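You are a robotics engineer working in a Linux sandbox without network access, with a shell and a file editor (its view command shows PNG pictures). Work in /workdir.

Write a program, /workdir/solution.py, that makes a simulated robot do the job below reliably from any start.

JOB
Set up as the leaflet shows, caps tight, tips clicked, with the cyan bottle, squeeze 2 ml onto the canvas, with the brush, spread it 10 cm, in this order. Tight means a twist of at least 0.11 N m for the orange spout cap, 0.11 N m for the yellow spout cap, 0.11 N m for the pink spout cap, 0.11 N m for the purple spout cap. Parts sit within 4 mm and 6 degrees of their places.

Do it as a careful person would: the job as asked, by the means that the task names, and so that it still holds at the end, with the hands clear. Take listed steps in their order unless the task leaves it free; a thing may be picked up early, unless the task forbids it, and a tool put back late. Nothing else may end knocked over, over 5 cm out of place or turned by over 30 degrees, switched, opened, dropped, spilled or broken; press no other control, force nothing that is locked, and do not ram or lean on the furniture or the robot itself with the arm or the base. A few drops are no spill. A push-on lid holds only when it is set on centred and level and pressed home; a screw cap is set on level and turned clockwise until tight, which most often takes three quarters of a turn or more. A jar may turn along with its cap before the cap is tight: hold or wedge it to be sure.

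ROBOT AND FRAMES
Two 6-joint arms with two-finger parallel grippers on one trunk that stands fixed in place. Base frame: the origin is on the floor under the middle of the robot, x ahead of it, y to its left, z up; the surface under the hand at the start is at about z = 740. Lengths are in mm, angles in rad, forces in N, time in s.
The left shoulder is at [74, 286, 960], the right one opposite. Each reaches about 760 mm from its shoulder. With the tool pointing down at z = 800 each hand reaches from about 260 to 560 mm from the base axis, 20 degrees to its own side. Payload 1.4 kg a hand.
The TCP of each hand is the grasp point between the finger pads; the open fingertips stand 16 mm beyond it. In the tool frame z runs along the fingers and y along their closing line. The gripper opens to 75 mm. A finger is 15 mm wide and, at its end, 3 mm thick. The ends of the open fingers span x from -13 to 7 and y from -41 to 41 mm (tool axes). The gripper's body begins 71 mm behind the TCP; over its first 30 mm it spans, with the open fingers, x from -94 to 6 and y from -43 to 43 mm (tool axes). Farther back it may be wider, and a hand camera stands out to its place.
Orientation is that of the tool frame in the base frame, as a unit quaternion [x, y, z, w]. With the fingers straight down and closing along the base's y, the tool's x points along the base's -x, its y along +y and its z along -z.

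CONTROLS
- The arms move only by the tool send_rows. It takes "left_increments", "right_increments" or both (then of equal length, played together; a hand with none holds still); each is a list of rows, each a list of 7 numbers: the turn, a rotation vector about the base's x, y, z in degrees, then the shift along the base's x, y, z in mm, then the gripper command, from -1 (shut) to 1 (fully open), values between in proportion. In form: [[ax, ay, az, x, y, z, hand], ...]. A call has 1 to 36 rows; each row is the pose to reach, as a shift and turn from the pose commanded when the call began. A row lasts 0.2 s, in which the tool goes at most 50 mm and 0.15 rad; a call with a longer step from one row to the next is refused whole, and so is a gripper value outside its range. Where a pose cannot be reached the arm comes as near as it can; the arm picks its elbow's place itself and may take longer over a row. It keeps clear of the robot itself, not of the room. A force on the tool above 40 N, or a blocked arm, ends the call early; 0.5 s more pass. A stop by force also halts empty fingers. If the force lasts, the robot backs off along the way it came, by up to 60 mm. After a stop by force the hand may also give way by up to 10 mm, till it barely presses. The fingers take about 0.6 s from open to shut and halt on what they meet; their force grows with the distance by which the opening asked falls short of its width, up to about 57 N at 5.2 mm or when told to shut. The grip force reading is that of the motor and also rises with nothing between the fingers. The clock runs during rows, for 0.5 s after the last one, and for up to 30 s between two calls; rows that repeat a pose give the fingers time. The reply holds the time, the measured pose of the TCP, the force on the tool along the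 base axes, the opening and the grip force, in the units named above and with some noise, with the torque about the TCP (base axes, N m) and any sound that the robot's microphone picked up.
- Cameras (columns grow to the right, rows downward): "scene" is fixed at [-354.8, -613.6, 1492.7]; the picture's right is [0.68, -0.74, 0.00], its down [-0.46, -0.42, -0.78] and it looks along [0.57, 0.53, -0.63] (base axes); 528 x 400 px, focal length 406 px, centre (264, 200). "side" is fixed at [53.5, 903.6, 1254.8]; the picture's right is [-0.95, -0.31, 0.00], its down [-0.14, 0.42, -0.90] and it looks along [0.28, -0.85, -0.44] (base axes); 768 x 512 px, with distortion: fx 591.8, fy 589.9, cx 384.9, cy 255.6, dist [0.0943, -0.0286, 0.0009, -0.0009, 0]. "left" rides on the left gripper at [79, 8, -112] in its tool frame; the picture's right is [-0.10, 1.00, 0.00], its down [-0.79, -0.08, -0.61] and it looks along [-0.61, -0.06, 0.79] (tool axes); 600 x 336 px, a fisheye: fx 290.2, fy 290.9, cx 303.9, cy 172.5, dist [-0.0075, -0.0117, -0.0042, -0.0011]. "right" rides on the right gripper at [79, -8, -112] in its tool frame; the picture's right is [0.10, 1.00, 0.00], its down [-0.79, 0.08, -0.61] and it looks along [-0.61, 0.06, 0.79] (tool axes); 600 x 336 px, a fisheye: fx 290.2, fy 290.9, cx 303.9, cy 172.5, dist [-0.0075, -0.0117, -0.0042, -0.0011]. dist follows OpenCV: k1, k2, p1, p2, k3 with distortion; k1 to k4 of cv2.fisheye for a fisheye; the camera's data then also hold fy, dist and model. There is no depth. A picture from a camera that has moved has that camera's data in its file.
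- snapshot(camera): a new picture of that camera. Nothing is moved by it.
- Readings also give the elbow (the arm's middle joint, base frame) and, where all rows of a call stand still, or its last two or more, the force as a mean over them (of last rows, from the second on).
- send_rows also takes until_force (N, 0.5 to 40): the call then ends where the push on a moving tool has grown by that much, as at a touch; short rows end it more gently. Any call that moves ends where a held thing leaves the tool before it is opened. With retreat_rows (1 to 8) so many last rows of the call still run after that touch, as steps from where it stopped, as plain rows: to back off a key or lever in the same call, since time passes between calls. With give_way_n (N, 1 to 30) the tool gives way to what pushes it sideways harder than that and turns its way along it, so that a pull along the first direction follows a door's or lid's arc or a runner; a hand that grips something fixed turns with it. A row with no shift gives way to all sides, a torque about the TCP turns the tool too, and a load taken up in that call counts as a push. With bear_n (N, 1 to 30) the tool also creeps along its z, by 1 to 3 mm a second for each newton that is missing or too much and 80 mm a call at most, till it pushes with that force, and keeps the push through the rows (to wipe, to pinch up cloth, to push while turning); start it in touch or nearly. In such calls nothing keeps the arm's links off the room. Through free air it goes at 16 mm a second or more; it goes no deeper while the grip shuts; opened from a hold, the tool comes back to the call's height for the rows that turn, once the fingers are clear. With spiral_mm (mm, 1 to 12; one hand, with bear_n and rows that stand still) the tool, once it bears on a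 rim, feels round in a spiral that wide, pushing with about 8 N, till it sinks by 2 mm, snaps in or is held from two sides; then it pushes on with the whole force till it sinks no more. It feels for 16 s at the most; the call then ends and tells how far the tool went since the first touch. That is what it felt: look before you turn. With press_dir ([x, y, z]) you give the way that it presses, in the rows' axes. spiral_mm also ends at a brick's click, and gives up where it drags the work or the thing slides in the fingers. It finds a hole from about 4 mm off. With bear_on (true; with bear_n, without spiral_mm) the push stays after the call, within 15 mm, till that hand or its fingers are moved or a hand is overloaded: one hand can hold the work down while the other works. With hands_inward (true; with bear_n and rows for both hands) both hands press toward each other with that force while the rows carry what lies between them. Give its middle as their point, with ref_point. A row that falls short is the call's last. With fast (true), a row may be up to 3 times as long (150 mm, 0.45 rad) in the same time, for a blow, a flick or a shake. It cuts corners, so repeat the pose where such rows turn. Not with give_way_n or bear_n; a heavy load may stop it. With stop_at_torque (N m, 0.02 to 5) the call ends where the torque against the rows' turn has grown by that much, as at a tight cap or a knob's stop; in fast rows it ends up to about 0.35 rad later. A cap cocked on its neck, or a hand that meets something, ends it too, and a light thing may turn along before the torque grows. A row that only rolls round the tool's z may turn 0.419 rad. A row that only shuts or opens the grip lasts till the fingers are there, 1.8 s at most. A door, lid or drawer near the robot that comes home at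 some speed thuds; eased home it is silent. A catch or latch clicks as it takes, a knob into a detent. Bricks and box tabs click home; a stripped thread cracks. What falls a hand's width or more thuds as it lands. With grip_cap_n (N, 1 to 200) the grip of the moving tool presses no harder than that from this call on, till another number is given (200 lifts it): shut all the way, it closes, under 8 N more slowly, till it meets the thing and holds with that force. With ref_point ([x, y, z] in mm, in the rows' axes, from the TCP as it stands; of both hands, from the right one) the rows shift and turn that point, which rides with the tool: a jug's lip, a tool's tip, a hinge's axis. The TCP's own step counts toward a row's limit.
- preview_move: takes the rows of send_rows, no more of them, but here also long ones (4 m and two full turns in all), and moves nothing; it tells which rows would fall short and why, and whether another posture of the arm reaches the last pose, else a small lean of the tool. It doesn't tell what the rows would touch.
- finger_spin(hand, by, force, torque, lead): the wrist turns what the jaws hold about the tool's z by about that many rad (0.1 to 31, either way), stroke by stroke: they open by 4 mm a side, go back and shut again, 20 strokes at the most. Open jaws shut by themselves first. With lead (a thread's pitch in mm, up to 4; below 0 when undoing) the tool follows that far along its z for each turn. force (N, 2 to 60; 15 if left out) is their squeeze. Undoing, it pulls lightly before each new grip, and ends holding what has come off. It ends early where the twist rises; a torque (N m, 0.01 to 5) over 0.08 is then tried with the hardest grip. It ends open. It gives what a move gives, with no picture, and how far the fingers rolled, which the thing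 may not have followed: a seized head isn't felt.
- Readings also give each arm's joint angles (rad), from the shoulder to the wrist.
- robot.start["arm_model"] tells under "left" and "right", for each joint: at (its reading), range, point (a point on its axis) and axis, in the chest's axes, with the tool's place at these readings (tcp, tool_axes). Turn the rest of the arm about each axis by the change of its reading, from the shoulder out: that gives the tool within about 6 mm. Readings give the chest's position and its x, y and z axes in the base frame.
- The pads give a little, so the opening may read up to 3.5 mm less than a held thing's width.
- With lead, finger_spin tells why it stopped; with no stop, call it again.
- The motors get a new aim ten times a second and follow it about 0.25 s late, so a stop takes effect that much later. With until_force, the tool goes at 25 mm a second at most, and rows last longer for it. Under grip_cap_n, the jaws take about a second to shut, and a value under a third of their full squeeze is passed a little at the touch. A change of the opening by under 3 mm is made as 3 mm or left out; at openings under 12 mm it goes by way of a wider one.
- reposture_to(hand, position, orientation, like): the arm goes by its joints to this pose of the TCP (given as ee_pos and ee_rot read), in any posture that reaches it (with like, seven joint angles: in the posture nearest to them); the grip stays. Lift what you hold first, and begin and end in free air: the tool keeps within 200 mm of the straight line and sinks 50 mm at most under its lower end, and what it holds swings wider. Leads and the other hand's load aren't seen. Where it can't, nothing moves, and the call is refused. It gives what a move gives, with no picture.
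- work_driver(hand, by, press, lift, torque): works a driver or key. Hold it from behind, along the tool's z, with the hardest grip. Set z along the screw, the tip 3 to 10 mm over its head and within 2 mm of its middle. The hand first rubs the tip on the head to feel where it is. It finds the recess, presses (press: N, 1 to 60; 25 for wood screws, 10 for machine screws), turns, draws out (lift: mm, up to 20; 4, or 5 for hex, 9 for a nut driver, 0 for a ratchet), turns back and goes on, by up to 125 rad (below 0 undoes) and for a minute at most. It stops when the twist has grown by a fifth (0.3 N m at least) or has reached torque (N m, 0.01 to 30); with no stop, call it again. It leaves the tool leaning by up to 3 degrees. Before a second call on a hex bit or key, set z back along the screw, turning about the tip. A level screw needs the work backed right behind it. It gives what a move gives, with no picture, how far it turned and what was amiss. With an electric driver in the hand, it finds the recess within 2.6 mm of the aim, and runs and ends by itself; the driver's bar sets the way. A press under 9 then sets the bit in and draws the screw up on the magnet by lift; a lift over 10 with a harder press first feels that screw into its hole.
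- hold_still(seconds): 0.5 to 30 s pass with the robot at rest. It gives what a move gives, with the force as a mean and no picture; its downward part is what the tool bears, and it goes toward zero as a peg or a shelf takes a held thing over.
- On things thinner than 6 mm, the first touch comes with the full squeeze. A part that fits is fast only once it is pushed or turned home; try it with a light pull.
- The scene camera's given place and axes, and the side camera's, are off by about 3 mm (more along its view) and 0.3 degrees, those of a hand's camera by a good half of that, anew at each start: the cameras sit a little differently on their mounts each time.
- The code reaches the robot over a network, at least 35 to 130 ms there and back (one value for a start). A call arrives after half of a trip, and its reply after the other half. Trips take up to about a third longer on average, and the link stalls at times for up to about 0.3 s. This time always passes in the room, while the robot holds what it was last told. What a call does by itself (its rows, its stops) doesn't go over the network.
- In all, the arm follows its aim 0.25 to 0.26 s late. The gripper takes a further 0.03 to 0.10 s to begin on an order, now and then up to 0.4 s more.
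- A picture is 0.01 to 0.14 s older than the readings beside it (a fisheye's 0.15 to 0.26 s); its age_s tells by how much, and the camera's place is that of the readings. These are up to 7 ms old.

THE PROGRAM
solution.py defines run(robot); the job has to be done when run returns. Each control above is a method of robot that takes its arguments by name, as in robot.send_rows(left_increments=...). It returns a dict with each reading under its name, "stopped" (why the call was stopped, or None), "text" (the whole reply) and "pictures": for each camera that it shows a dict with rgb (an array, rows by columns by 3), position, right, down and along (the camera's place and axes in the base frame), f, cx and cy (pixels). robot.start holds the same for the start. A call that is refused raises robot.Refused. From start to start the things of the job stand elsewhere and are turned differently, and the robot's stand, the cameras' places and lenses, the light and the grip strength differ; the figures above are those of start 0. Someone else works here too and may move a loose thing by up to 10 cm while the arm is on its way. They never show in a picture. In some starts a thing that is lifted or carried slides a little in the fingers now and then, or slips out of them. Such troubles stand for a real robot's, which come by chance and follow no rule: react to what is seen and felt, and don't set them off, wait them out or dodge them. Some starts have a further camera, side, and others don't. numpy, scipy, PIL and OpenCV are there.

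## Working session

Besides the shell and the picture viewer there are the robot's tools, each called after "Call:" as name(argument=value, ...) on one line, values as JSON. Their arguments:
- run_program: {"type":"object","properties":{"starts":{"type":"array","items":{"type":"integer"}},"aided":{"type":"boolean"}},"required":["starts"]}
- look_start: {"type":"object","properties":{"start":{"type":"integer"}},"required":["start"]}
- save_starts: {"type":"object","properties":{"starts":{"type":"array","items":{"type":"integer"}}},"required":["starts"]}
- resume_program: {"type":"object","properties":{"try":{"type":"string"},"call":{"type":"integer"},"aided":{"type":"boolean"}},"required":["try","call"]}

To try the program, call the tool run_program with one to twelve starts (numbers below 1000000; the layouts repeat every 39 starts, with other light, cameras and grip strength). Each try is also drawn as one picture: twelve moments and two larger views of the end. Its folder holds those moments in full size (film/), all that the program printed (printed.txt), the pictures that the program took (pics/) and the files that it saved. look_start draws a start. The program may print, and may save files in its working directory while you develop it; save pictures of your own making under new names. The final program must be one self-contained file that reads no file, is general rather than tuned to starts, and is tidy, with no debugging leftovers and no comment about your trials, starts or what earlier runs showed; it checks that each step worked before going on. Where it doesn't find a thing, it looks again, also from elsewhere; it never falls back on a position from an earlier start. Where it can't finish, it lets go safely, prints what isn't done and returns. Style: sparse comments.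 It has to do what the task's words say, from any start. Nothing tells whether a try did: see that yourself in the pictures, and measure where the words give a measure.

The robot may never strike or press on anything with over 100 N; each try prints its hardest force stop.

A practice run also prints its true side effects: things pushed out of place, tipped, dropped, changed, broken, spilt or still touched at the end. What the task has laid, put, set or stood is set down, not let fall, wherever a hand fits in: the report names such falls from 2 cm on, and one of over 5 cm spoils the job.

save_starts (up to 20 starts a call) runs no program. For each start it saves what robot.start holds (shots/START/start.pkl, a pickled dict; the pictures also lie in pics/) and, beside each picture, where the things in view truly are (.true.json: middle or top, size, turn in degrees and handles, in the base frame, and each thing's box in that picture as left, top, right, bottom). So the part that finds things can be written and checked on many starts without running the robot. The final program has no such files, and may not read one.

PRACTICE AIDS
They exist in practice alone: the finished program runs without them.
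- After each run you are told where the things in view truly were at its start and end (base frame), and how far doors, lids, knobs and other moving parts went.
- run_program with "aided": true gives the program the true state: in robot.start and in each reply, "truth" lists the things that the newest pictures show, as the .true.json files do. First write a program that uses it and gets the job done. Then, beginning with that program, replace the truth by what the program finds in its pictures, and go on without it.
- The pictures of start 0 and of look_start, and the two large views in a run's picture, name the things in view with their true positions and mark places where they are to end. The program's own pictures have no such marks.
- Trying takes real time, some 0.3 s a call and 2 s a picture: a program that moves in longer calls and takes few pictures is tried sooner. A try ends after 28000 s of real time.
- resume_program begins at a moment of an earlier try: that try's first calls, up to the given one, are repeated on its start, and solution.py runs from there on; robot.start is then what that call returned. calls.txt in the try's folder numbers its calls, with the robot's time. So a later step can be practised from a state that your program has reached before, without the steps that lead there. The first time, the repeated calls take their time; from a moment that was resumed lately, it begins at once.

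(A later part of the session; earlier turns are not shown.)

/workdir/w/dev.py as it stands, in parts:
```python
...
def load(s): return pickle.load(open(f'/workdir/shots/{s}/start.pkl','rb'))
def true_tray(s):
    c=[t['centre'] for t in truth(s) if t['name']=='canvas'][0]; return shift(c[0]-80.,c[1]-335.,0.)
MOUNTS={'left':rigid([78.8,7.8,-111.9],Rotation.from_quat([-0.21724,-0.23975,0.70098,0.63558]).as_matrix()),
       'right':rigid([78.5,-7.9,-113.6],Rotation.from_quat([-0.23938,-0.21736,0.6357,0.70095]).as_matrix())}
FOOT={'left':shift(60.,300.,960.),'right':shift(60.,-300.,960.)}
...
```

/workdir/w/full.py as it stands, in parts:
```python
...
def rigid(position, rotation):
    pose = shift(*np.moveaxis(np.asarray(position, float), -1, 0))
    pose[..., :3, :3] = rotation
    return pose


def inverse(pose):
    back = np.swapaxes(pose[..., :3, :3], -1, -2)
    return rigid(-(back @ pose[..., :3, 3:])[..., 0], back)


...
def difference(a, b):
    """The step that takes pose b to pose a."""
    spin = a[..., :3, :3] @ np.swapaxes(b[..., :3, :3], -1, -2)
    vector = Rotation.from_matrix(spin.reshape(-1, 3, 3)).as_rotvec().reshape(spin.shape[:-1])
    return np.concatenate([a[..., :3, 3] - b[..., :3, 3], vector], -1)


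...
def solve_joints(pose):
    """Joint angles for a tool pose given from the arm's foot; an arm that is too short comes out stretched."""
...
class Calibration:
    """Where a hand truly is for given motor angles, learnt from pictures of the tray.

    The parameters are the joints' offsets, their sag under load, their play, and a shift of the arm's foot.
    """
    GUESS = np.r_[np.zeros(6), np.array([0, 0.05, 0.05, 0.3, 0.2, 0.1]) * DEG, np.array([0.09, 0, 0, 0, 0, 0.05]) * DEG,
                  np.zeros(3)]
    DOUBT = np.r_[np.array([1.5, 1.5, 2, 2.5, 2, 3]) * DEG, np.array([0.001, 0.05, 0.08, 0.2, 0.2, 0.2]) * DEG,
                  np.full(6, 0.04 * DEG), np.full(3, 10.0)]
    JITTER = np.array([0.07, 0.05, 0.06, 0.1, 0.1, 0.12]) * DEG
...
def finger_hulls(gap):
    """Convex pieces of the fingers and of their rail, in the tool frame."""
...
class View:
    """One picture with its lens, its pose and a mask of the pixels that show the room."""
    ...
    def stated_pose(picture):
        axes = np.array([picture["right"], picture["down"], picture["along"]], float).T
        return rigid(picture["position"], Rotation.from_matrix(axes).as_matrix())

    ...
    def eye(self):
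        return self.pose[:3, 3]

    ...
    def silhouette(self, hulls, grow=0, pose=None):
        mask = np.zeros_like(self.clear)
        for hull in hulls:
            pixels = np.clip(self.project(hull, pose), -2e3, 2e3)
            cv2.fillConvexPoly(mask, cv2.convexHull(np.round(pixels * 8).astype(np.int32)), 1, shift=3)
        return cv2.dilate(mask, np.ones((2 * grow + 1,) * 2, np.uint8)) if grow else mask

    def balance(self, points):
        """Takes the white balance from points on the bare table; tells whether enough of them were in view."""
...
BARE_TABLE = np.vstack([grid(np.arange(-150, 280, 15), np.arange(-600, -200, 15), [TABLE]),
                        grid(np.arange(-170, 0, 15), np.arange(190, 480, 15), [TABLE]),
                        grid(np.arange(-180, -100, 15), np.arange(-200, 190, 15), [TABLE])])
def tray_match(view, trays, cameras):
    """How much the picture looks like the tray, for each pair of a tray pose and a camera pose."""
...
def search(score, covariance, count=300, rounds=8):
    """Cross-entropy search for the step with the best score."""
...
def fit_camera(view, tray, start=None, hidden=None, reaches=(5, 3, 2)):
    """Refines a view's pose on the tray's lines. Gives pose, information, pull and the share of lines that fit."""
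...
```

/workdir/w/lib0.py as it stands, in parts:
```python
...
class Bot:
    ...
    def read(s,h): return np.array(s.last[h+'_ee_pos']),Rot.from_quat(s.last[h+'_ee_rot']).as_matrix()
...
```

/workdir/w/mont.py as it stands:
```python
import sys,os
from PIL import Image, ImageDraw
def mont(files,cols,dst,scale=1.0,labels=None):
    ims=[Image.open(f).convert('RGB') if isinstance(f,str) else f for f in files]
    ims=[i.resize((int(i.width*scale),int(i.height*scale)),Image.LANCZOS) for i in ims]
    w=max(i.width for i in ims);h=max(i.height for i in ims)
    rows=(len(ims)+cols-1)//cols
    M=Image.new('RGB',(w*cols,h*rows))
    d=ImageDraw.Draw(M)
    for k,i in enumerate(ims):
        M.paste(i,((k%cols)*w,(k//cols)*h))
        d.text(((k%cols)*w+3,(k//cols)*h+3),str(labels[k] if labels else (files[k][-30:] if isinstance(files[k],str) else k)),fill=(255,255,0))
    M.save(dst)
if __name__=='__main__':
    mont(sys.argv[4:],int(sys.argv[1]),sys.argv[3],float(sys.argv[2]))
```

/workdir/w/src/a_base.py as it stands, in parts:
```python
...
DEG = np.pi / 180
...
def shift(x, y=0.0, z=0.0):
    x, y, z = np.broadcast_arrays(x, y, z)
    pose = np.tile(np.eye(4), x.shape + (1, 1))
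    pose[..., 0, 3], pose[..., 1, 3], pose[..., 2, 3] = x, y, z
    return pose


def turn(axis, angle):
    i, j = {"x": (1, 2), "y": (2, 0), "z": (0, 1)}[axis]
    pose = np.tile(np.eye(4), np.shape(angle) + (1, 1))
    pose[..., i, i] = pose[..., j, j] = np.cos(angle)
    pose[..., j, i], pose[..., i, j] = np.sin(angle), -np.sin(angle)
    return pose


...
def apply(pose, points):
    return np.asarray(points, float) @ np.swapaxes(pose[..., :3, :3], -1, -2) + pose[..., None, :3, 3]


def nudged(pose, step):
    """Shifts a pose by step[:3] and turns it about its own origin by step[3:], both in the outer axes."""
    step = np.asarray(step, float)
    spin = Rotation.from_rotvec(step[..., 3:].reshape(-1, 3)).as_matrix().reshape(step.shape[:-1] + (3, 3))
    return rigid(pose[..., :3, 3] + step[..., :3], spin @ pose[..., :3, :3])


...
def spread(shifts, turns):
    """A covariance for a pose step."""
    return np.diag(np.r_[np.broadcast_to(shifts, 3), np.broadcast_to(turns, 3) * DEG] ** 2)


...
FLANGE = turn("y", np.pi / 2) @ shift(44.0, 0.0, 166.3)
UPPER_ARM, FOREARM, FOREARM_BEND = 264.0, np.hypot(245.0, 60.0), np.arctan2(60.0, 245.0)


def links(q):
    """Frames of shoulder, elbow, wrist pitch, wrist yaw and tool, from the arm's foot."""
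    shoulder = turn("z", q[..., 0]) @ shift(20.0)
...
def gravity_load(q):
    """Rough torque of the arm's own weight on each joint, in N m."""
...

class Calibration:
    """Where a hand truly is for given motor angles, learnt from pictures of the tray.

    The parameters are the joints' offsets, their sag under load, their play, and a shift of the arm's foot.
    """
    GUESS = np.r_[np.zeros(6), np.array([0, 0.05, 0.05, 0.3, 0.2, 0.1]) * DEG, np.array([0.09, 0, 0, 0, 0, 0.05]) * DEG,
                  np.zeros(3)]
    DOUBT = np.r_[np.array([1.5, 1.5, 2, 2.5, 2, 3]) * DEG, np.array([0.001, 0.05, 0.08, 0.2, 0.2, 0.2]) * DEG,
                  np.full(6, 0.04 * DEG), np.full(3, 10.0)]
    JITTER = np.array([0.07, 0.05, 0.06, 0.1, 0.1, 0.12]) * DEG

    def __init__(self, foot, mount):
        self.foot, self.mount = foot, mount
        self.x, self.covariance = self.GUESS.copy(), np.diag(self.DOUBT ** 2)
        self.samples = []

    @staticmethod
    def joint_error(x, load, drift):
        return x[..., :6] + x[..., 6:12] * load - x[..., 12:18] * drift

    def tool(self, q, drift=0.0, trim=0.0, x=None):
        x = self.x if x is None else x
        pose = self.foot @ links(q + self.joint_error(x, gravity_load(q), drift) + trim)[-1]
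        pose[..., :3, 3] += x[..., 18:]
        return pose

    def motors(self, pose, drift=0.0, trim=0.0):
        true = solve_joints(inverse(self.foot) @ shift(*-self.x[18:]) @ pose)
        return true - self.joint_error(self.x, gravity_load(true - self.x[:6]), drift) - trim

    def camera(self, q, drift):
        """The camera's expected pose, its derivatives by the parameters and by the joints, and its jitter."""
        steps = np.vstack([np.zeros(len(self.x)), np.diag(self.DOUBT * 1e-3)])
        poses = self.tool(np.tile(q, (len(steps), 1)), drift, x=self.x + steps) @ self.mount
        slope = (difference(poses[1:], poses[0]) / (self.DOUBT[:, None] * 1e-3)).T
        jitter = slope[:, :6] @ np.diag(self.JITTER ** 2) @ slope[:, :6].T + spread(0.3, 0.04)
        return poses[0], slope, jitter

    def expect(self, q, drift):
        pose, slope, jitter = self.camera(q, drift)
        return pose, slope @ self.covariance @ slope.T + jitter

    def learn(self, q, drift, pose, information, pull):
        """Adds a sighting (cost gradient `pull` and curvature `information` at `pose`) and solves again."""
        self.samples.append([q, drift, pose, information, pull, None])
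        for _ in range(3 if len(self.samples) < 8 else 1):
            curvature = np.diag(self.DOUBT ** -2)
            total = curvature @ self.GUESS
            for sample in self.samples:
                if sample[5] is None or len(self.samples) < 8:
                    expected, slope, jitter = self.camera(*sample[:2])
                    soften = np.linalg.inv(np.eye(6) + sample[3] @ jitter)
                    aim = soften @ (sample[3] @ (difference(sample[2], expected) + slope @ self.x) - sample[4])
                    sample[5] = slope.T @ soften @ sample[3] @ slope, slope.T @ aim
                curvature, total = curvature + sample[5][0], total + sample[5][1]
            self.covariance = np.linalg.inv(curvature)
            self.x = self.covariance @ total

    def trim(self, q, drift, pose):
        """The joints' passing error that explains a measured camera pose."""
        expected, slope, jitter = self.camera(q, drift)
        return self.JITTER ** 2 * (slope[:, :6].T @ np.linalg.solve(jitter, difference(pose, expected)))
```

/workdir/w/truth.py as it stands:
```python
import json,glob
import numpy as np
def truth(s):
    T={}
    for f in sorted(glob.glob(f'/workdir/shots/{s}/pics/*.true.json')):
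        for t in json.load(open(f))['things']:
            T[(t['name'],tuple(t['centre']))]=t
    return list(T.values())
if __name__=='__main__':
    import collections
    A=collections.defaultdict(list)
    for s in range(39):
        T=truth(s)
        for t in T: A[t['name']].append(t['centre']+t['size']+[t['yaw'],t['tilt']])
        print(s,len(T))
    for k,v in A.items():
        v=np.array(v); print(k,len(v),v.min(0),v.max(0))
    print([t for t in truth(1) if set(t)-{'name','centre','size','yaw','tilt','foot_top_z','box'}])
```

```bash
cd /workdir/w; cat > t6.py <<'E'
from dev import *
D=pickle.load(open('/workdir/runs/006_start0/data.pkl','rb')); h='right'
def canon(h,q):
    s={'left':1,'right':-1}[h]; return np.array([-s*q[0],q[1],q[3],q[4],s*(q[5]-np.pi/2),-s*q[6]])
np.set_printoptions(precision=3,suppress=True,linewidth=200)
f=lambda v,w=6,p=1:''.join(f'{x:{w}.{p}f}' for x in v)
print(solve_joints(inverse(FOOT[h])@rigid(*D['log'][2]['cmd'][h])),canon(h,D['log'][2][h+'_joint angles']))
off=np.array([-5,-27.4,2.5])
for i,L in enumerate(D['log']):
    if i<70: continue
    if L['stopped'] or 'kw' not in L and 'tag' not in L: off=np.zeros(3)
    P=rigid(L['cmd'][h][0]+off,L['cmd'][h][1])
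    qc=solve_joints(inverse(FOOT[h])@P); q=canon(h,L[h+'_joint angles'])
    print(i,L.get('tag','')[:6].ljust(6),f(P[:3,3],4,0),'|',f(np.array(L[h+'_ee_pos']),6),'|',f((qc-q)*1000,4,0),'|',f(L.get(h+'_mean force',L[h+'_ft_force']),6),'|',f(L[h+'_wrist_torque'],6,2))
for L in D['log']:
    if L.get('tag') in('bear','until'): print(L['text'][:900])
E
python t6.py; head -8 ../runs/006_start0/calls.txt
```

```text
[0.748 1.109 0.24  1.793 0.    0.05 ] [0.703 0.805 0.798 1.524 0.002 0.075]
70 press   375 -27 786 |  375.3 -25.8 789.0 |    5  11  -2   2  -2 -61 |    1.1   1.1   0.9 |  -0.03  0.03  0.05
71 press   375 -27 782 |  374.6 -26.6 785.2 |    5  14  -9   2  -2 -61 |    0.5   0.7   0.8 |  -0.02  0.03  0.03
72 press   375 -27 778 |  374.5 -26.5 780.5 |    5  11  -5  -2  -2 -61 |   -1.6  -1.4   0.9 |   0.02  0.00  0.02
73 press   375 -27 774 |  374.9 -26.4 777.7 |    5  12  -6   0  -2 -61 |   -2.0  -1.6   1.3 |   0.00  0.03 -0.02
74 press   375 -27 770 |  375.2 -26.4 773.7 |    5  12  -3  -2  -2 -61 |   -2.0  -1.8   1.3 |  -0.06  0.01  0.00
75 press   375 -27 766 |  375.8 -26.0 770.1 |    7  12  -2   0  -2 -61 |   -2.9  -1.9   2.2 |   0.01 -0.04  0.00
76 press   375 -27 762 |  375.8 -25.9 769.9 |    5  20   1 -11  -2 -61 |   -1.6  -0.9   4.3 |   0.04 -0.08 -0.01
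77 press   375 -27 758 |  376.0 -26.0 769.6 |    7  27   4 -20  -2 -61 |   -1.3  -0.5   5.4 |   0.00 -0.07  0.01
78 press   375 -27 754 |  375.8 -25.8 769.3 |    5  34   6 -30  -2 -61 |   -1.8  -1.4   6.2 |   0.06 -0.08  0.03
79 press   375 -27 750 |  375.9 -25.9 769.0 |    7  42   9 -40  -2 -61 |   -1.7  -0.7   8.0 |   0.04 -0.11 -0.01
80 press   375 -27 746 |  375.9 -25.8 768.8 |    7  49  10 -50  -2 -61 |   -1.6  -1.1   9.8 |   0.01 -0.07 -0.01
81 press   375 -27 742 |  375.8 -25.7 768.6 |    7  57  12 -58  -2 -61 |   -0.9  -0.5  11.5 |  -0.01 -0.09 -0.01
82 still   375 -27 742 |  375.8 -25.7 768.6 |    7  57  12 -58  -2 -61 |   -0.9  -0.3  10.5 |  -0.01 -0.05  0.02
83 unpres  375 -27 746 |  375.5 -25.4 768.8 |    5  49  10 -50  -4 -61 |   -0.1  -0.1   8.6 |  -0.03  0.00  0.01
84 unpres  375 -27 750 |  375.5 -25.4 769.1 |    5  42   9 -40  -4 -61 |   -0.5  -0.0   6.2 |  -0.03  0.01 -0.02
85 unpres  375 -27 754 |  375.7 -25.8 769.4 |    5  34   6 -30  -4 -61 |    0.2   0.6   5.3 |  -0.02  0.03 -0.03
86 unpres  375 -27 758 |  375.7 -25.8 769.6 |    5  27   4 -20  -4 -61 |   -0.3  -0.1   3.9 |  -0.03  0.01 -0.01
87 unpres  375 -27 762 |  375.7 -25.8 769.8 |    5  20   1 -11  -4 -61 |    0.2   0.7   2.3 |  -0.06  0.02  0.04
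88 unpres  375 -27 766 |  375.7 -25.7 770.0 |    5  12  -2   0  -4 -61 |   -1.3  -0.8   0.3 |  -0.02  0.05 -0.05
89 unpres  375 -27 770 |  375.6 -25.8 770.4 |    5   5  -5   9  -4 -61 |    2.0   1.5  -1.0 |   0.01  0.04  0.01
90 unpres  375 -27 774 |  374.3 -26.9 771.1 |    5  -0  -9  12  -4 -61 |    0.6   0.7  -1.2 |   0.03 -0.03 -0.02
91 unpres  375 -27 778 |  374.2 -27.7 772.6 |    7  -7  -7  12  -4 -61 |    1.6   2.0  -1.5 |   0.02 -0.03 -0.05
92 unpres  375 -27 782 |  374.0 -27.7 777.0 |    7  -9  -4   8  -4 -61 |    1.3   1.3  -1.9 |   0.02 -0.04 -0.03
93 unpres  375 -27 786 |  373.9 -28.0 780.4 |    7 -10  -4   7  -4 -61 |   -0.7   0.1  -2.1 |   0.02 -0.05 -0.03
94 unpres  375 -27 790 |  374.3 -27.7 784.9 |    7  -9  -7  10  -4 -61 |   -0.3   0.4  -1.9 |   0.05 -0.05 -0.02
95 unpres  375 -27 794 |  374.4 -27.9 788.0 |    7 -11  -4   9  -4 -61 |    0.1  -0.1  -1.8 |   0.02 -0.02  0.00
96 unpres  375 -27 798 |  374.1 -28.0 792.8 |    7  -7  -7  10  -4 -61 |    0.9   0.6  -1.5 |   0.03 -0.05  0.00
97 until   380   0 750 |  375.3 -26.3 789.7 |   41 164-147 -13  -4 -25 |   -0.7   0.8  -0.1 |  -0.01  0.03 -0.01
98 still   375 -26 790 |  375.6 -26.5 789.6 |    1   2  -4   2  -1  -1 |   -0.4  -0.1  -0.0 |  -0.01 -0.01  0.03
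99 zero    375 -26 790 |  375.6 -26.5 789.6 |    1   2  -4   2  -1  -1 |   -0.5  -0.2   0.2 |  -0.02  0.01 -0.02
100 bear    375 -26 790 |  376.3 -25.8 769.1 |    1 -35 -21  61  -1  -1 |   -1.0  -0.7   4.9 |   0.02 -0.08  0.02
101 zero    375 -26 790 |  376.3 -25.8 769.1 |    1 -35 -21  61  -1  -1 |   -1.7  -0.7   7.0 |   0.01 -0.08 -0.05
102 up      375 -26 820 |  372.2 -28.8 776.1 |   -1 -67 -62 113  -1  -1 |    1.2   0.5  -2.6 |   0.01  0.00 -0.02
103 zero    375 -26 820 |  372.2 -28.7 776.1 |   -1 -67 -62 113  -1  -1 |    0.6   0.5  -0.8 |   0.00  0.01  0.03
104         380   0 900 |  381.2  -0.2 903.5 |    3  17 -14  11   0  -2 |   -1.9  -2.7  -1.6 |   0.06 -0.06  0.00
105         380   0 800 |  380.6   2.0 804.0 |   -1  10   0  -1  -2  -8 |    0.1  -0.3   1.6 |   0.00 -0.03  0.02
106 press2  380   0 796 |  379.5   0.6 798.9 |   -1  10  -1  -6  -2  -6 |   -0.2  -0.2   1.4 |  -0.02  0.07  0.02
107 press2  380   0 792 |  379.6   0.4 793.2 |   -1   6   1  -6  -2  -6 |   -0.8  -1.2   1.6 |   0.00  0.03  0.00
108 press2  380   0 788 |  379.9   0.9 790.9 |   -1   8   2  -8  -2  -6 |   -0.2  -0.5   1.5 |  -0.01  0.02  0.03
109 press2  380   0 784 |  380.2   1.4 786.2 |   -1   5   3  -7  -2  -6 |   -0.4  -0.7   2.1 |   0.02  0.04 -0.02
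110 press2  380   0 780 |  380.1   1.3 782.4 |   -1   6   4  -8  -2  -6 |   -0.1   0.1   1.8 |  -0.01  0.04 -0.02
111 press2  380   0 776 |  379.9   1.0 779.0 |   -1   9  -0  -7  -2  -6 |    0.4   0.1   2.1 |   0.01  0.02 -0.01
112 press2  380   0 772 |  379.6   0.5 773.5 |   -1   7   0  -8  -2  -6 |   -0.5  -0.8   1.9 |   0.00  0.02  0.00
113 press2  380   0 768 |  381.0   1.3 772.5 |    1  11   0  -3  -2  -6 |   -1.2  -0.7   3.4 |  -0.01  0.02  0.00
114 press2  380   0 764 |  383.0   4.3 772.2 |   -1  15  -0  11  -2  -6 |   -1.0  -1.3   3.5 |   0.04  0.05 -0.02
115 press2  380   0 760 |  385.7   6.3 772.0 |   -1  18   3  22  -2  -5 |   -0.7  -0.6   3.6 |   0.05  0.00  0.03
116 press2  380   0 756 |  388.6   8.4 771.5 |    1  21   5  33  -2  -5 |   -1.1  -1.4   4.1 |   0.05 -0.06 -0.03
117 press2  380   0 752 |  391.4  10.8 771.4 |    1  24   8  46  -2  -5 |   -1.1  -1.1   4.7 |   0.02  0.02  0.01
118 press2  380   0 748 |  393.9  13.9 771.1 |    1  26  11  53  -2  -5 |   -1.0  -1.7   4.9 |   0.02  0.01  0.02
119 press2  380   0 744 |  395.7  15.2 770.8 |    1  33  12  60  -2  -5 |   -0.8  -1.1   5.5 |   0.05 -0.01  0.04
120 press2  380   0 740 |  397.8  17.5 770.5 |    1  37  13  70  -2  -5 |   -2.0  -1.4   7.1 |  -0.05  0.05 -0.03
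121 press2  380   0 736 |  398.1  17.6 770.1 |    1  50   9  61  -2  -6 |   -3.9  -2.4  11.4 |  -0.36  0.39 -0.08
122 press2  380   0 732 |  398.2  17.5 769.5 |    1  64   8  50  -2  -6 |   -5.8  -4.8  16.4 |  -0.72  0.86 -0.06
123 press2  380   0 728 |  398.2  17.5 769.1 |    1  78   5  38  -2  -6 |   -7.1  -6.0  21.9 |  -1.30  1.52 -0.08
124 press2  380   0 724 |  398.2  17.7 769.0 |    1  93   2  25  -0  -6 |   -8.9  -8.3  27.7 |  -1.70  1.98 -0.04
125 press2  380   0 720 |  399.1  18.8 772.5 |    1 117  -2  12  -0 -10 |  -14.4 -11.4  44.8 |  -0.10  0.09 -0.08
126 press2  399  19 768 |  399.5  18.4 772.0 |    3  14  -1 -11   0  -0 |   -1.4  -0.8   6.7 |  -0.61  0.68 -0.03
127 press2  399  19 764 |  399.3  18.6 771.6 |    1  28  -3 -23   0  -0 |   -3.4  -3.4  12.2 |  -1.06  1.26  0.00
128 up      399  19 864 |  397.7  15.9 858.8 |    3  -7  -7   2  -2   2 |    0.3   0.6  -2.1 |  -0.02  0.02  0.01
129         380 -10 900 |  379.9 -10.1 897.5 |   -2   3 -14  13   3   5 |   -6.7  -5.6  -1.2 |   0.00 -0.06  0.06
130         450 -10 783 |  448.2  -8.9 783.6 |   -7   2  -2  -4   8  -4 |   -2.0  -1.6   0.8 |  -0.09  0.06  0.01
131 side    454 -10 783 |  453.1 -10.5 782.8 |   -3   6 -13   8   9  -2 |   -4.3  -2.8   0.5 |   0.04 -0.04 -0.02
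132 side    458 -10 783 |  458.0 -10.8 781.8 |   -2   5 -14  11  10  -0 |   -4.7  -2.8   0.2 |  -0.01 -0.06  0.01
133 side    462 -10 783 |  460.2 -10.7 782.3 |   -5   3 -10   2   9  -2 |   -7.0  -4.4   0.8 |  -0.02 -0.07  0.00
134 side    466 -10 783 |  460.5 -10.9 782.5 |   -8   5 -12  -9   6  -5 |   -6.0  -3.5   0.8 |  -0.06 -0.09 -0.02
135 side    470 -10 783 |  460.7 -11.1 782.6 |   -9   6 -11 -22   0  -4 |   -6.2  -3.2   1.2 |  -0.03 -0.05  0.03
136 side    474 -10 783 |  461.0 -11.3 782.8 |  -12   7 -14 -34  -4  -6 |   -7.1  -3.5   1.5 |  -0.02 -0.09  0.00
137 side    478 -10 783 |  461.3 -11.5 783.2 |  -12   6 -14 -47 -12  -8 |   -8.1  -3.5   1.6 |  -0.05 -0.08 -0.01
138 side    482 -10 783 |  461.6 -11.7 783.4 |  -15   8 -18 -58 -17 -10 |   -8.8  -3.3   1.7 |  -0.04 -0.06  0.01
139 side    486 -10 783 |  464.0 -11.4 784.2 |  -14  10 -17 -66 -22  -9 |   -8.6  -3.3   2.0 |  -0.04  0.01  0.01
140 side    490 -10 783 |  467.1 -11.2 784.8 |  -15  11 -16 -69 -22  -9 |  -11.7  -5.6   2.4 |   0.02 -0.08 -0.03
141 side    494 -10 783 |  472.1 -10.5 786.2 |  -14   7  -5 -75 -25  -9 |   -4.3  -0.6   3.0 |   0.01 -0.03 -0.05
142 side    498 -10 783 |  475.0 -10.3 786.8 |  -16  12 -15 -74 -27 -10 |   -5.6  -1.2   2.6 |  -0.03  0.03  0.01
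143 side    502 -10 783 |  478.2  -9.7 787.2 |  -16  31 -52 -54 -27 -10 |   -9.8  -3.6   3.1 |   0.01 -0.05 -0.01
144 side    506 -10 783 |  482.7  -7.8 788.3 |  -19  16 -15 -66 -28  -9 |   -4.2   0.5   4.9 |  -0.11  0.01  0.01
145 side    510 -10 783 |  482.7  -7.8 788.3 |  -23  17 -17 -67 -28 -13 |   -2.2   1.9   3.7 |  -0.08 -0.02  0.04
146 side    514 -10 783 |  482.7  -7.8 788.3 |  -27  20 -17 -67 -27 -16 |   -2.1   2.3   5.1 |  -0.07 -0.04  0.06
147 up      484 -10 843 |  475.4 -10.7 839.1 |   -6  70-152  76  -2  -5 |    8.8   4.8   0.9 |  -0.02  0.05  0.03
t: 126.5
left_ee_pos: [331.1, 331.6, 999.1]
left_ee_rot: [-0.003, 1.0, 0.005, 0.002]
left_ft_force: [0.1, 0.1, -0.4]
left_wrist_torque: [0.02, 0.03, 0.0]
left_finger_gap: 74.9
left_grip_force: 0.0
left_joint angles: [-0.096, 0.168, 0.0, 1.566, 1.403, 1.581, -0.091]
left_elbow: [124.0, 306.1, 1219.9]
right_ee_pos: [375.3, -26.3, 789.7]
right_ee_rot: [-0.311, 0.951, 0.002, 0.001]
right_ft_force: [-0.7, 0.8, -0.1]
right_wrist_torque: [-0.01, 0.03, -0.01]
right_finger_gap: 0.0
right_grip_force: 40.9
right_joint angles: [0.707, 0.897, 0.0, 1.299, 0.942, 1.567, 0.075]
right_elbow: [232.1, -153.0, 1125.0]
right joints allow a turn about the tool's z of: [1.92, -2.094]
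chest position: [-0.0, -0.1, 960.0]
chest axes: [[1.0, 0.0, 0.0], [0.0, 1.0, 0.0], [0.0, 0.0, 1.0]]
stopped in row 5 (right hand): the force on the tool changed by as much as was asked; the commanded pose now lies on the row's lin
t: 132.2
left_ee_pos: [331.1, 331.5, 999.1]
left_ee_rot: [-0.002, 1.0, 0.005, 0.002]
left_ft_force: [0.6, -0.8, -0.5]
left_mean force: [0.07, -0.09, 0.01]
left_wrist_torque: [0.01, -0.02, 0.0]
left_finger_gap: 74.9
left_grip_force: 0.2
left_joint angles: [-0.096, 0.168, 0.0, 1.566, 1.403, 1.58, -0.091]
left_elbow: [124.0, 306.1, 1219.9]
right_ee_pos: [376.3, -25.8, 769.1]
right_ee_rot: [-0.31, 0.951, 0.003, 0.004]
right_ft_force: [-0.8, -0.8, 6.7]
right_mean force: [-0.99, -0.74, 4.87]
right_wrist_torque: [0.02, -0.08, 0.02]
right_finger_gap: 0.0
right_grip_force: 40.6
right_joint angles: [0.705, 0.934, 0.0, 1.316, 0.883, 1.567, 0.075]
right_elbow: [237.1, -149.9, 1117.1]
right joints allow a turn about the tool's z of: [1.92, -2.094]
chest position: [-0.1, -0.1, 960.0]
chest axes: [[1.0, 0.0, 0.0001], [0.0, 1.0, 0.0], [-0.0001, 0.0, 1.0]]
1 1.4 s reposture_to
2 2.3 s reposture_to
3 4.5 s send_rows
4 4.7 s snapshot
5 6.3 s send_rows
6 6.4 s snapshot
7 8.1 s hold_still
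8 9.7 s hold_still
```

```bash
cd /workdir/w; cat > t7.py <<'E'
from dev import *
D=pickle.load(open('/workdir/runs/006_start0/data.pkl','rb'))
P=D['pics']; print([(p['cam'],p['log']) for p in P])
a=D['start']['pictures']['side']['rgb']; b=P[-1]['rgb']
c=lambda x:Image.fromarray(x[180:380,200:500]).resize((750,500),Image.LANCZOS)
mont([c(a),c(b),Image.fromarray(P[-3]['rgb'][::-1,::-1]),Image.fromarray(P[-2]['rgb'][::-1,::-1])],2,'a.png',1,['start','end','before push','after push'])
print(repr(P[0]['position']),repr(P[0]['right']),P[0].keys())
E
python t7.py
```

```text
[('right', 2), ('right', 3), ('right', 67), ('right', 81), ('right', 105), ('right', 127), ('right', 130), ('right', 146), ('side', 147)]
array([ 315.5,  -81.8, 1066.9]) array([-0.66,  0.75,  0.  ]) dict_keys(['position', 'right', 'down', 'along', 'f', 'cx', 'cy', 'fy', 'dist', 'model', 'age_s', 'rgb', 'cam', 'log'])
```

View /workdir/w/a.png

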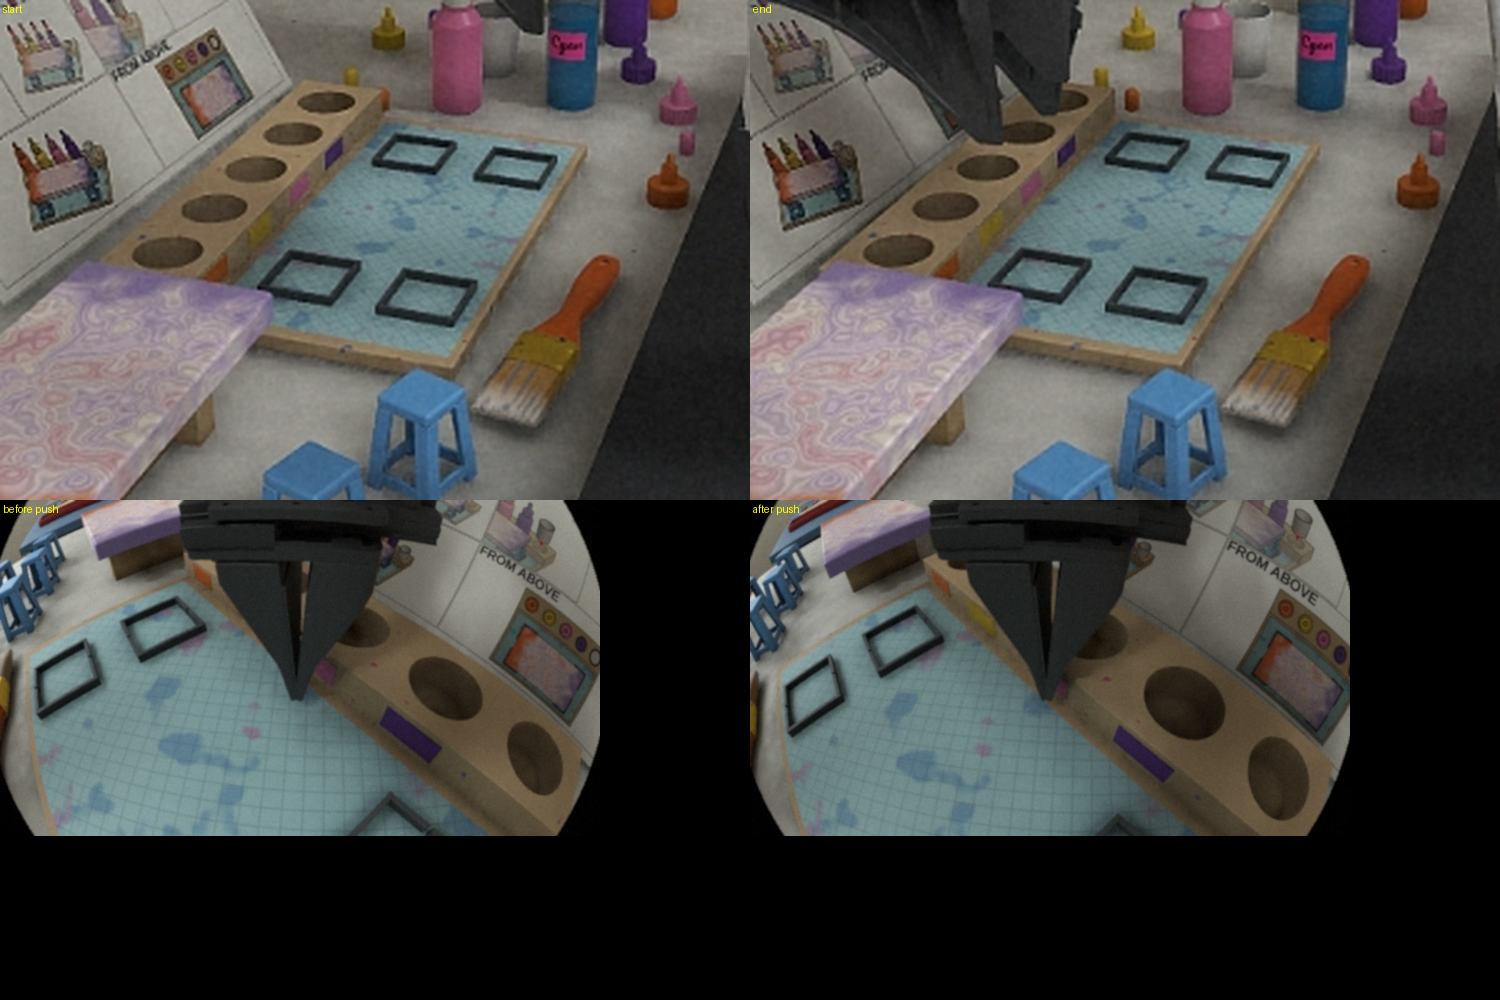

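```bash
cd /workdir/w; df -h /workdir | tail -1; du -sh ../runs/006_start0/*; ls ../runs/006_start0/pics | head -4; cat > t8.py <<'E'
from dev import *
np.set_printoptions(precision=4,suppress=True,linewidth=200)
A=[];C=[]
for s in range(39):
    S=load(s); row=[]
    for h in FOOT:
        tool=rigid(S[h+'_ee_pos'],Rotation.from_quat(S[h+'_ee_rot']).as_matrix())
        m=inverse(tool)@View.stated_pose(S['pictures'][h]); row+=list(difference(m,MOUNTS[h])*[1,1,1,57.3,57.3,57.3])
    A.append(row); C.append(S['chest position'])
A=np.array(A); print(A.mean(0),A.std(0),np.ptp(C,axis=0),sep='\n'); print(S['pictures']['left']['right'],S['pictures']['left']['position']); print(S['arm_model']['left'])
E
python t8.py
```

```text
/dev/vda        252G  2.1G   80G   3% /
4.0K	../runs/006_start0/calls.txt
9.0M	../runs/006_start0/data.pkl
2.7M	../runs/006_start0/film
1.3M	../runs/006_start0/film.png
4.4M	../runs/006_start0/pics
4.0K	../runs/006_start0/printed.txt
8.0K	../runs/006_start0/solution.py
000_left.json
000_left.png
000_right.json
000_right.png
[ 0.1447 -0.0376 -0.0818 -0.0026 -0.0301 -0.0221  0.4261  0.1891 -0.0414 -0.0227 -0.021  -0.0125]
[0.4051 0.4365 0.1587 0.0718 0.0608 0.0627 0.3951 0.3227 0.2897 0.0677 0.0638 0.0562]
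[0.4 0.4 0.5]
[0.0976 0.9952 0.0014] [ 245.5   90.9 1073.8]
{'at': [0.61313, 0.40544, 0.0, 1.40359, 1.32628, 1.57603, 0.61418], 'range': [[-2.58309, 3.01942], [-1.53589, 2.05949], [0.0, 0.0], [0.03491, 3.05433], [-1.53589, 1.53589], [0.03491, 3.10669], [-2.05949, 2.05949]], 'point': [[60.0, 300.0, -40.9], [76.3, 288.5, 0.0], [76.3, 288.5, 0.0], [161.5, 228.6, 242.6], [367.8, 83.4, 243.1], [400.5, 60.4, 169.4], [368.5, 83.2, 133.8]], 'axis': [[0.0, 0.0, -1.0], [0.5755, 0.8178, 0.0], [0.0, 0.0, 0.0], [0.5755, 0.8178, 0.0], [0.5755, 0.8178, 0.0], [0.8178, -0.5755, 0.0064], [-0.0082, -0.0006, 1.0]], 'slides': [False, False, False, False, False, False, False], 'tcp': [325.6, 83.2, 2.5], 'tool_axes': [[-1.0, -0.001, -0.0082], [-0.001, 1.0, 0.0006], [0.0082, 0.0006, -1.0]]}
```

```bash
cd /workdir/w; python - <<'E'
s=open('src/a_base.py').read()
s=s[:s.index('class Calibration:')]
s=s.replace('''UPPER_ARM, FOREARM, FOREARM_BEND = 264.0, np.hypot(245.0, 60.0), np.arctan2(60.0, 245.0)
''','''UPPER_ARM, FOREARM, FOREARM_BEND = 264.0, np.hypot(245.0, 60.0), np.arctan2(60.0, 245.0)
FEET = {"left": shift(60.0, 300.0, 960.0), "right": shift(60.0, -300.0, 960.0)}
MOUNTS = {"left": rigid((78.8, 7.8, -111.9), Rotation.from_quat((-0.21724, -0.23975, 0.70098, 0.63558)).as_matrix()),
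          "right": rigid((78.8, -7.8, -113.6), Rotation.from_quat((-0.23938, -0.21736, 0.6357, 0.70095)).as_matrix())}
''')
s+='''class Calibration:
    """A Kalman filter for where the hands and the tray truly are, fed by pictures of the tray.

    Each arm has its joints' offsets, sag under load and play, a shift of its foot and a step of its camera.
    The tray's place and heading come last.
    """
    GUESS = np.r_[np.zeros(6), np.array([0, 0.05, 0.05, 0.3, 0.2, 0.1, 0.09, 0, 0, 0, 0, 0.05]) * DEG, np.zeros(9)]
    DOUBT = np.r_[np.array([1.5, 1.5, 2, 2.5, 2, 3, 0.001, 0.05, 0.08, 0.2, 0.2, 0.2]) * DEG, np.full(6, 0.04 * DEG),
                  np.full(3, 8.0), np.full(3, 1.2), np.full(3, 0.15 * DEG)]
    JITTER = np.array([0.07, 0.05, 0.06, 0.1, 0.1, 0.12]) * DEG
    SCALE = np.r_[DOUBT, DOUBT, 70.0, 90.0, 3 * DEG]

    def __init__(self):
        self.x = np.r_[self.GUESS, self.GUESS, 450.0, 50.0, 0.0]
        self.covariance = np.diag(self.SCALE ** 2)

    def part(self, side, x=None):
        x = self.x if x is None else x
        return x[..., :27] if side == "left" else x[..., 27:54]

    def tray(self, x=None):
        x = self.x if x is None else x
        return shift(x[..., -3], x[..., -2]) @ turn("z", x[..., -1])

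    def mount(self, side, x=None):
        return nudged(MOUNTS[side], self.part(side, x)[..., 21:])

    def foot(self, side, x=None):
        return shift(*np.moveaxis(self.part(side, x)[..., 18:21], -1, 0)) @ FEET[side]

    def joint_error(self, side, q, drift, x=None):
        part = self.part(side, x)
        return part[..., :6] + part[..., 6:12] * gravity_load(q) - part[..., 12:18] * drift

    def tool(self, side, q, drift=0.0, trim=0.0, x=None):
        return self.foot(side, x) @ links(q + self.joint_error(side, q, drift, x) + trim)[-1]

    def motors(self, side, pose, drift=0.0, trim=0.0):
        true = solve_joints(inverse(self.foot(side)) @ pose)
        return true - self.joint_error(side, true - self.part(side)[:6], drift) - trim

    def camera(self, side, q, drift, x):
        """The camera's pose against the tray at x, its derivatives by the state, and its jitter."""
        x = x + np.vstack([np.zeros(len(x)), np.diag(self.SCALE * 1e-4)])
        poses = self.tray() @ inverse(self.tray(x)) @ self.tool(side, q, drift, x=x) @ self.mount(side, x)
        slope = (difference(poses[1:], poses[0]) / (self.SCALE[:, None] * 1e-4)).T
        joints = self.part(side, slope)[:, :6]
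        return poses[0], slope, joints @ np.diag(self.JITTER ** 2) @ joints.T + spread(0.3, 0.04)

    def expect(self, side, q, drift):
        pose, slope, jitter = self.camera(side, q, drift, self.x)
        return pose, slope @ self.covariance @ slope.T + jitter

    def loosen_tray(self, slide, twist):
        self.covariance[-3:, -3:] += np.diag([slide, slide, twist * DEG]) ** 2

    def learn(self, side, q, drift, pose, information, pull):
        """Takes in a sighting: a cost with gradient `pull` and curvature `information` at a camera pose.

        Gives the camera's pose against the updated tray.
        """
        x = self.x
        for _ in range(3):
            expected, slope, jitter = self.camera(side, q, drift, x)
            soften = np.linalg.inv(np.eye(6) + information @ (slope @ self.covariance @ slope.T + jitter))
            gain = self.covariance @ slope.T @ soften
            x = self.x - gain @ (information @ (difference(expected, pose) + slope @ (self.x - x)) + pull)
        covariance = self.covariance - gain @ information @ slope @ self.covariance
        pose = self.tray(x) @ inverse(self.tray()) @ pose
        self.x, self.covariance = x, (covariance + covariance.T) / 2
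        return pose

    def trim(self, side, q, drift, pose):
        """The joints' passing error that explains a measured camera pose."""
        expected, slope, jitter = self.camera(side, q, drift, self.x)
        return self.JITTER ** 2 * (self.part(side, slope)[:, :6].T @ np.linalg.solve(jitter, difference(pose, expected)))
'''
open('src/a_base.py','w').write(s)
d=open('dev.py').read()
d=d[:d.index('MOUNTS=')]
d+='''FOOT=FEET
def lock(cal,h,q,drift,p,gap,white,wide):
    pose,doubt=cal.expect(h,q,drift); v=View(p,pose,doubt); v.hand=h; v.gap=gap; tray=cal.tray()
    v.clear&=1-v.silhouette(finger_hulls(gap),4,MOUNTS[h])
    if h in white: v.white=white[h]
    st=None; big=np.sqrt(doubt.diagonal()[:3].max())>3 or np.sqrt(doubt.diagonal()[3:].max())>0.7*DEG
    if big: st=nudged(pose,search(lambda x:tray_match(v,tray,nudged(pose,x)),doubt,count=1200 if wide else 300))
    f=fit_camera(v,tray,st,reaches=(8,5,3,2) if big else (5,3,2)); v.share=0 if f is None else f[3]; v.step=np.zeros(6)
    if v.share>0.5:
        v.step=difference(f[0],pose)*[1,1,1,57.3,57.3,57.3]
        v.pose=cal.learn(h,q,drift,*f[:3]); v.doubt=np.linalg.inv(np.linalg.inv(doubt)+f[1])
        if h not in white and v.balance(apply(cal.tray(),BARE_TABLE)): white[h]=v.white
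    v.q=q; v.drift=drift
    return v
def old_views(run,s,verbose=False):
    D=pickle.load(open(f'/workdir/runs/{run}/data.pkl','rb'))
    cal=Calibration(); white={}
    for rnd in range(2):
        out=[]; prev={}; cal.covariance=np.diag(cal.SCALE**2) if rnd==0 else cal.covariance
        for i,p in enumerate(D['pics']):
            h=p['cam']
            if h not in FEET: continue
            L=D['log'][p['log']]; q=solve_joints(inverse(FEET[h])@View.stated_pose(p)@inverse(MOUNTS[h]))
            drift=np.clip((q-prev.get(h,q))/0.01,-1,1); prev[h]=q
            v=lock(cal,h,q,drift,p,L[h+'_finger_gap'],white,i==0); v.i=i; out.append(v)
            if verbose and rnd==0: print(i,h,'share %.2f'%v.share,v.step,cal.x[-3:]*[1,1,57.3])
    return out,cal
'''
open('dev.py','w').write(d)
E
cat > t2.py <<'E'
from dev import *
import time
t=time.time()
V,cal=old_views('004_start1',1,True); print(time.time()-t, true_tray(1)[:2,3])
for h in FEET: p=cal.part(h); print(h,p[:18]/DEG,p[18:24],p[24:]/DEG, np.sqrt(cal.part(h,cal.covariance.diagonal()))[18:24])
E
python t2.py
```

```text
0 left share 0.96 [-35.79  -2.88   2.26  -0.19  -1.99   2.69] [481.22  48.95  -1.77]
1 left share 0.96 [-3.07  0.05  0.62  0.36 -0.96  0.04] [488.68  50.38   0.13]
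2 left share 0.97 [-0.25  0.01 -0.01  0.07 -0.03  0.01] [489.15  50.67   0.15]
3 left share 0.95 [-0.98 -0.56 -0.74  0.18 -0.11 -0.05] [489.78  51.29   0.23]
4 left share 0.99 [-0.09  0.18 -0.25  0.17  0.01 -0.02] [489.52  51.26   0.23]
5 left share 0.96 [-0.07  0.19  0.34  0.08 -0.03  0.1 ] [489.58  51.25   0.22]
6 left share 1.00 [-0.18 -0.05  0.02  0.08  0.01 -0.01] [489.65  51.34   0.22]
7 left share 0.99 [ 0.36  0.23 -0.26  0.14 -0.1  -0.07] [489.97  51.53   0.38]
8 left share 1.00 [-0.09 -0.18 -0.01 -0.02  0.06 -0.06] [490.09  51.51   0.35]
9 left share 0.99 [-0.07  0.06  0.16 -0.03  0.03  0.04] [489.88  51.46   0.32]
10 left share 0.98 [ 0.18 -0.44 -0.3   0.07 -0.06 -0.15] [489.65  51.09   0.22]
11 left share 0.98 [-0.08  0.15  0.01  0.08 -0.01  0.02] [489.58  51.05   0.22]
12 left share 0.98 [ 0.16 -0.33  0.12 -0.03 -0.05 -0.05] [489.82  51.14   0.25]
13 left share 0.96 [-0.02 -0.    0.11 -0.01 -0.04 -0.09] [489.87  51.2    0.26]
14 left share 1.00 [ 0.97 -0.02 -0.17  0.02 -0.2   0.05] [489.64  51.29   0.31]
15 left share 0.95 [ 0.03 -0.    0.16  0.04 -0.05 -0.05] [489.68  51.29   0.31]
16 left share 0.95 [ 0.01  0.38  0.26 -0.13 -0.06  0.16] [490.48  51.81   0.38]
17 right share 0.95 [15.95 -4.37 -0.55  0.87 -1.51  2.75] [486.51  50.85  -0.13]
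18 right share 0.96 [ 1.23  0.75 -0.41 -0.52 -0.25  0.21] [486.95  50.54   0.03]
19 right share 0.95 [ 0.33  0.16 -0.74  0.18  0.1   0.16] [486.38  50.28  -0.06]
20 right share 0.94 [-0.22  0.23  0.88  0.14 -0.08  0.03] [486.08  49.83  -0.08]
21 right share 0.92 [ 1.55 -0.3   0.35 -0.4   0.05 -0.02] [485.42  49.27  -0.13]
22 right share 0.93 [-0.07  0.8  -0.13 -0.01  0.03  0.13] [485.46  49.24  -0.16]
23 right share 0.98 [ 0.22  0.95  0.12  0.17  0.02 -0.07] [485.69  49.05  -0.09]
24 right share 0.97 [ 0.33 -1.32 -0.45 -0.57  0.01  0.06] [485.43  48.85  -0.06]
25 right share 0.92 [-0.33  0.74  0.12  0.16 -0.08  0.21] [485.41  48.59  -0.11]
26 right share 0.99 [ 0.37 -0.76 -0.56 -0.41 -0.01  0.04] [485.26  48.48  -0.1 ]
27 right share 0.92 [-1.43 -1.15 -1.84 -0.66 -0.05  0.19] [485.42  48.32  -0.12]
28 right share 0.99 [ 0.34 -0.37 -0.26 -0.18 -0.04 -0.27] [485.3   48.41  -0.11]
29 right share 0.96 [ 0.05  0.34  0.51  0.35 -0.16 -0.01] [485.26  48.26  -0.13]
30 right share 0.97 [ 1.69  0.1  -0.71 -0.02 -0.28 -0.4 ] [485.3   48.52  -0.11]
31 right share 0.90 [-0.38 -0.25  1.03  0.02 -0.15 -0.01] [485.35  48.57  -0.11]
32 right share 1.00 [ 0.36 -0.29  0.   -0.08 -0.14 -0.13] [485.21  48.67  -0.11]
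33 right share 0.98 [-0.21  0.43  0.45  0.45 -0.18 -0.28] [485.31  48.43  -0.1 ]
2.9084622859954834 [480.  50.]
left [-0.49 -0.28 -0.93 -1.7   1.22 -3.06  0.    0.03  0.05  0.27  0.3   0.1   0.09  0.01  0.02  0.01  0.04  0.01] [-3.57 -0.05 -3.51  0.28  0.   -0.81] [-0.09 -0.24 -0.01] [6.76 5.66 1.27 0.33 0.45 0.66]
right [-0.49  0.22 -0.64 -0.32  0.83 -2.83  0.    0.04  0.06  0.4   0.24  0.1   0.13  0.03  0.01  0.01  0.1   0.05] [ 3.11  0.06 -2.69  1.6   0.19 -3.38] [-0.21 -0.51 -0.02] [6.76 5.66 1.67 0.42 0.44 0.67]
```

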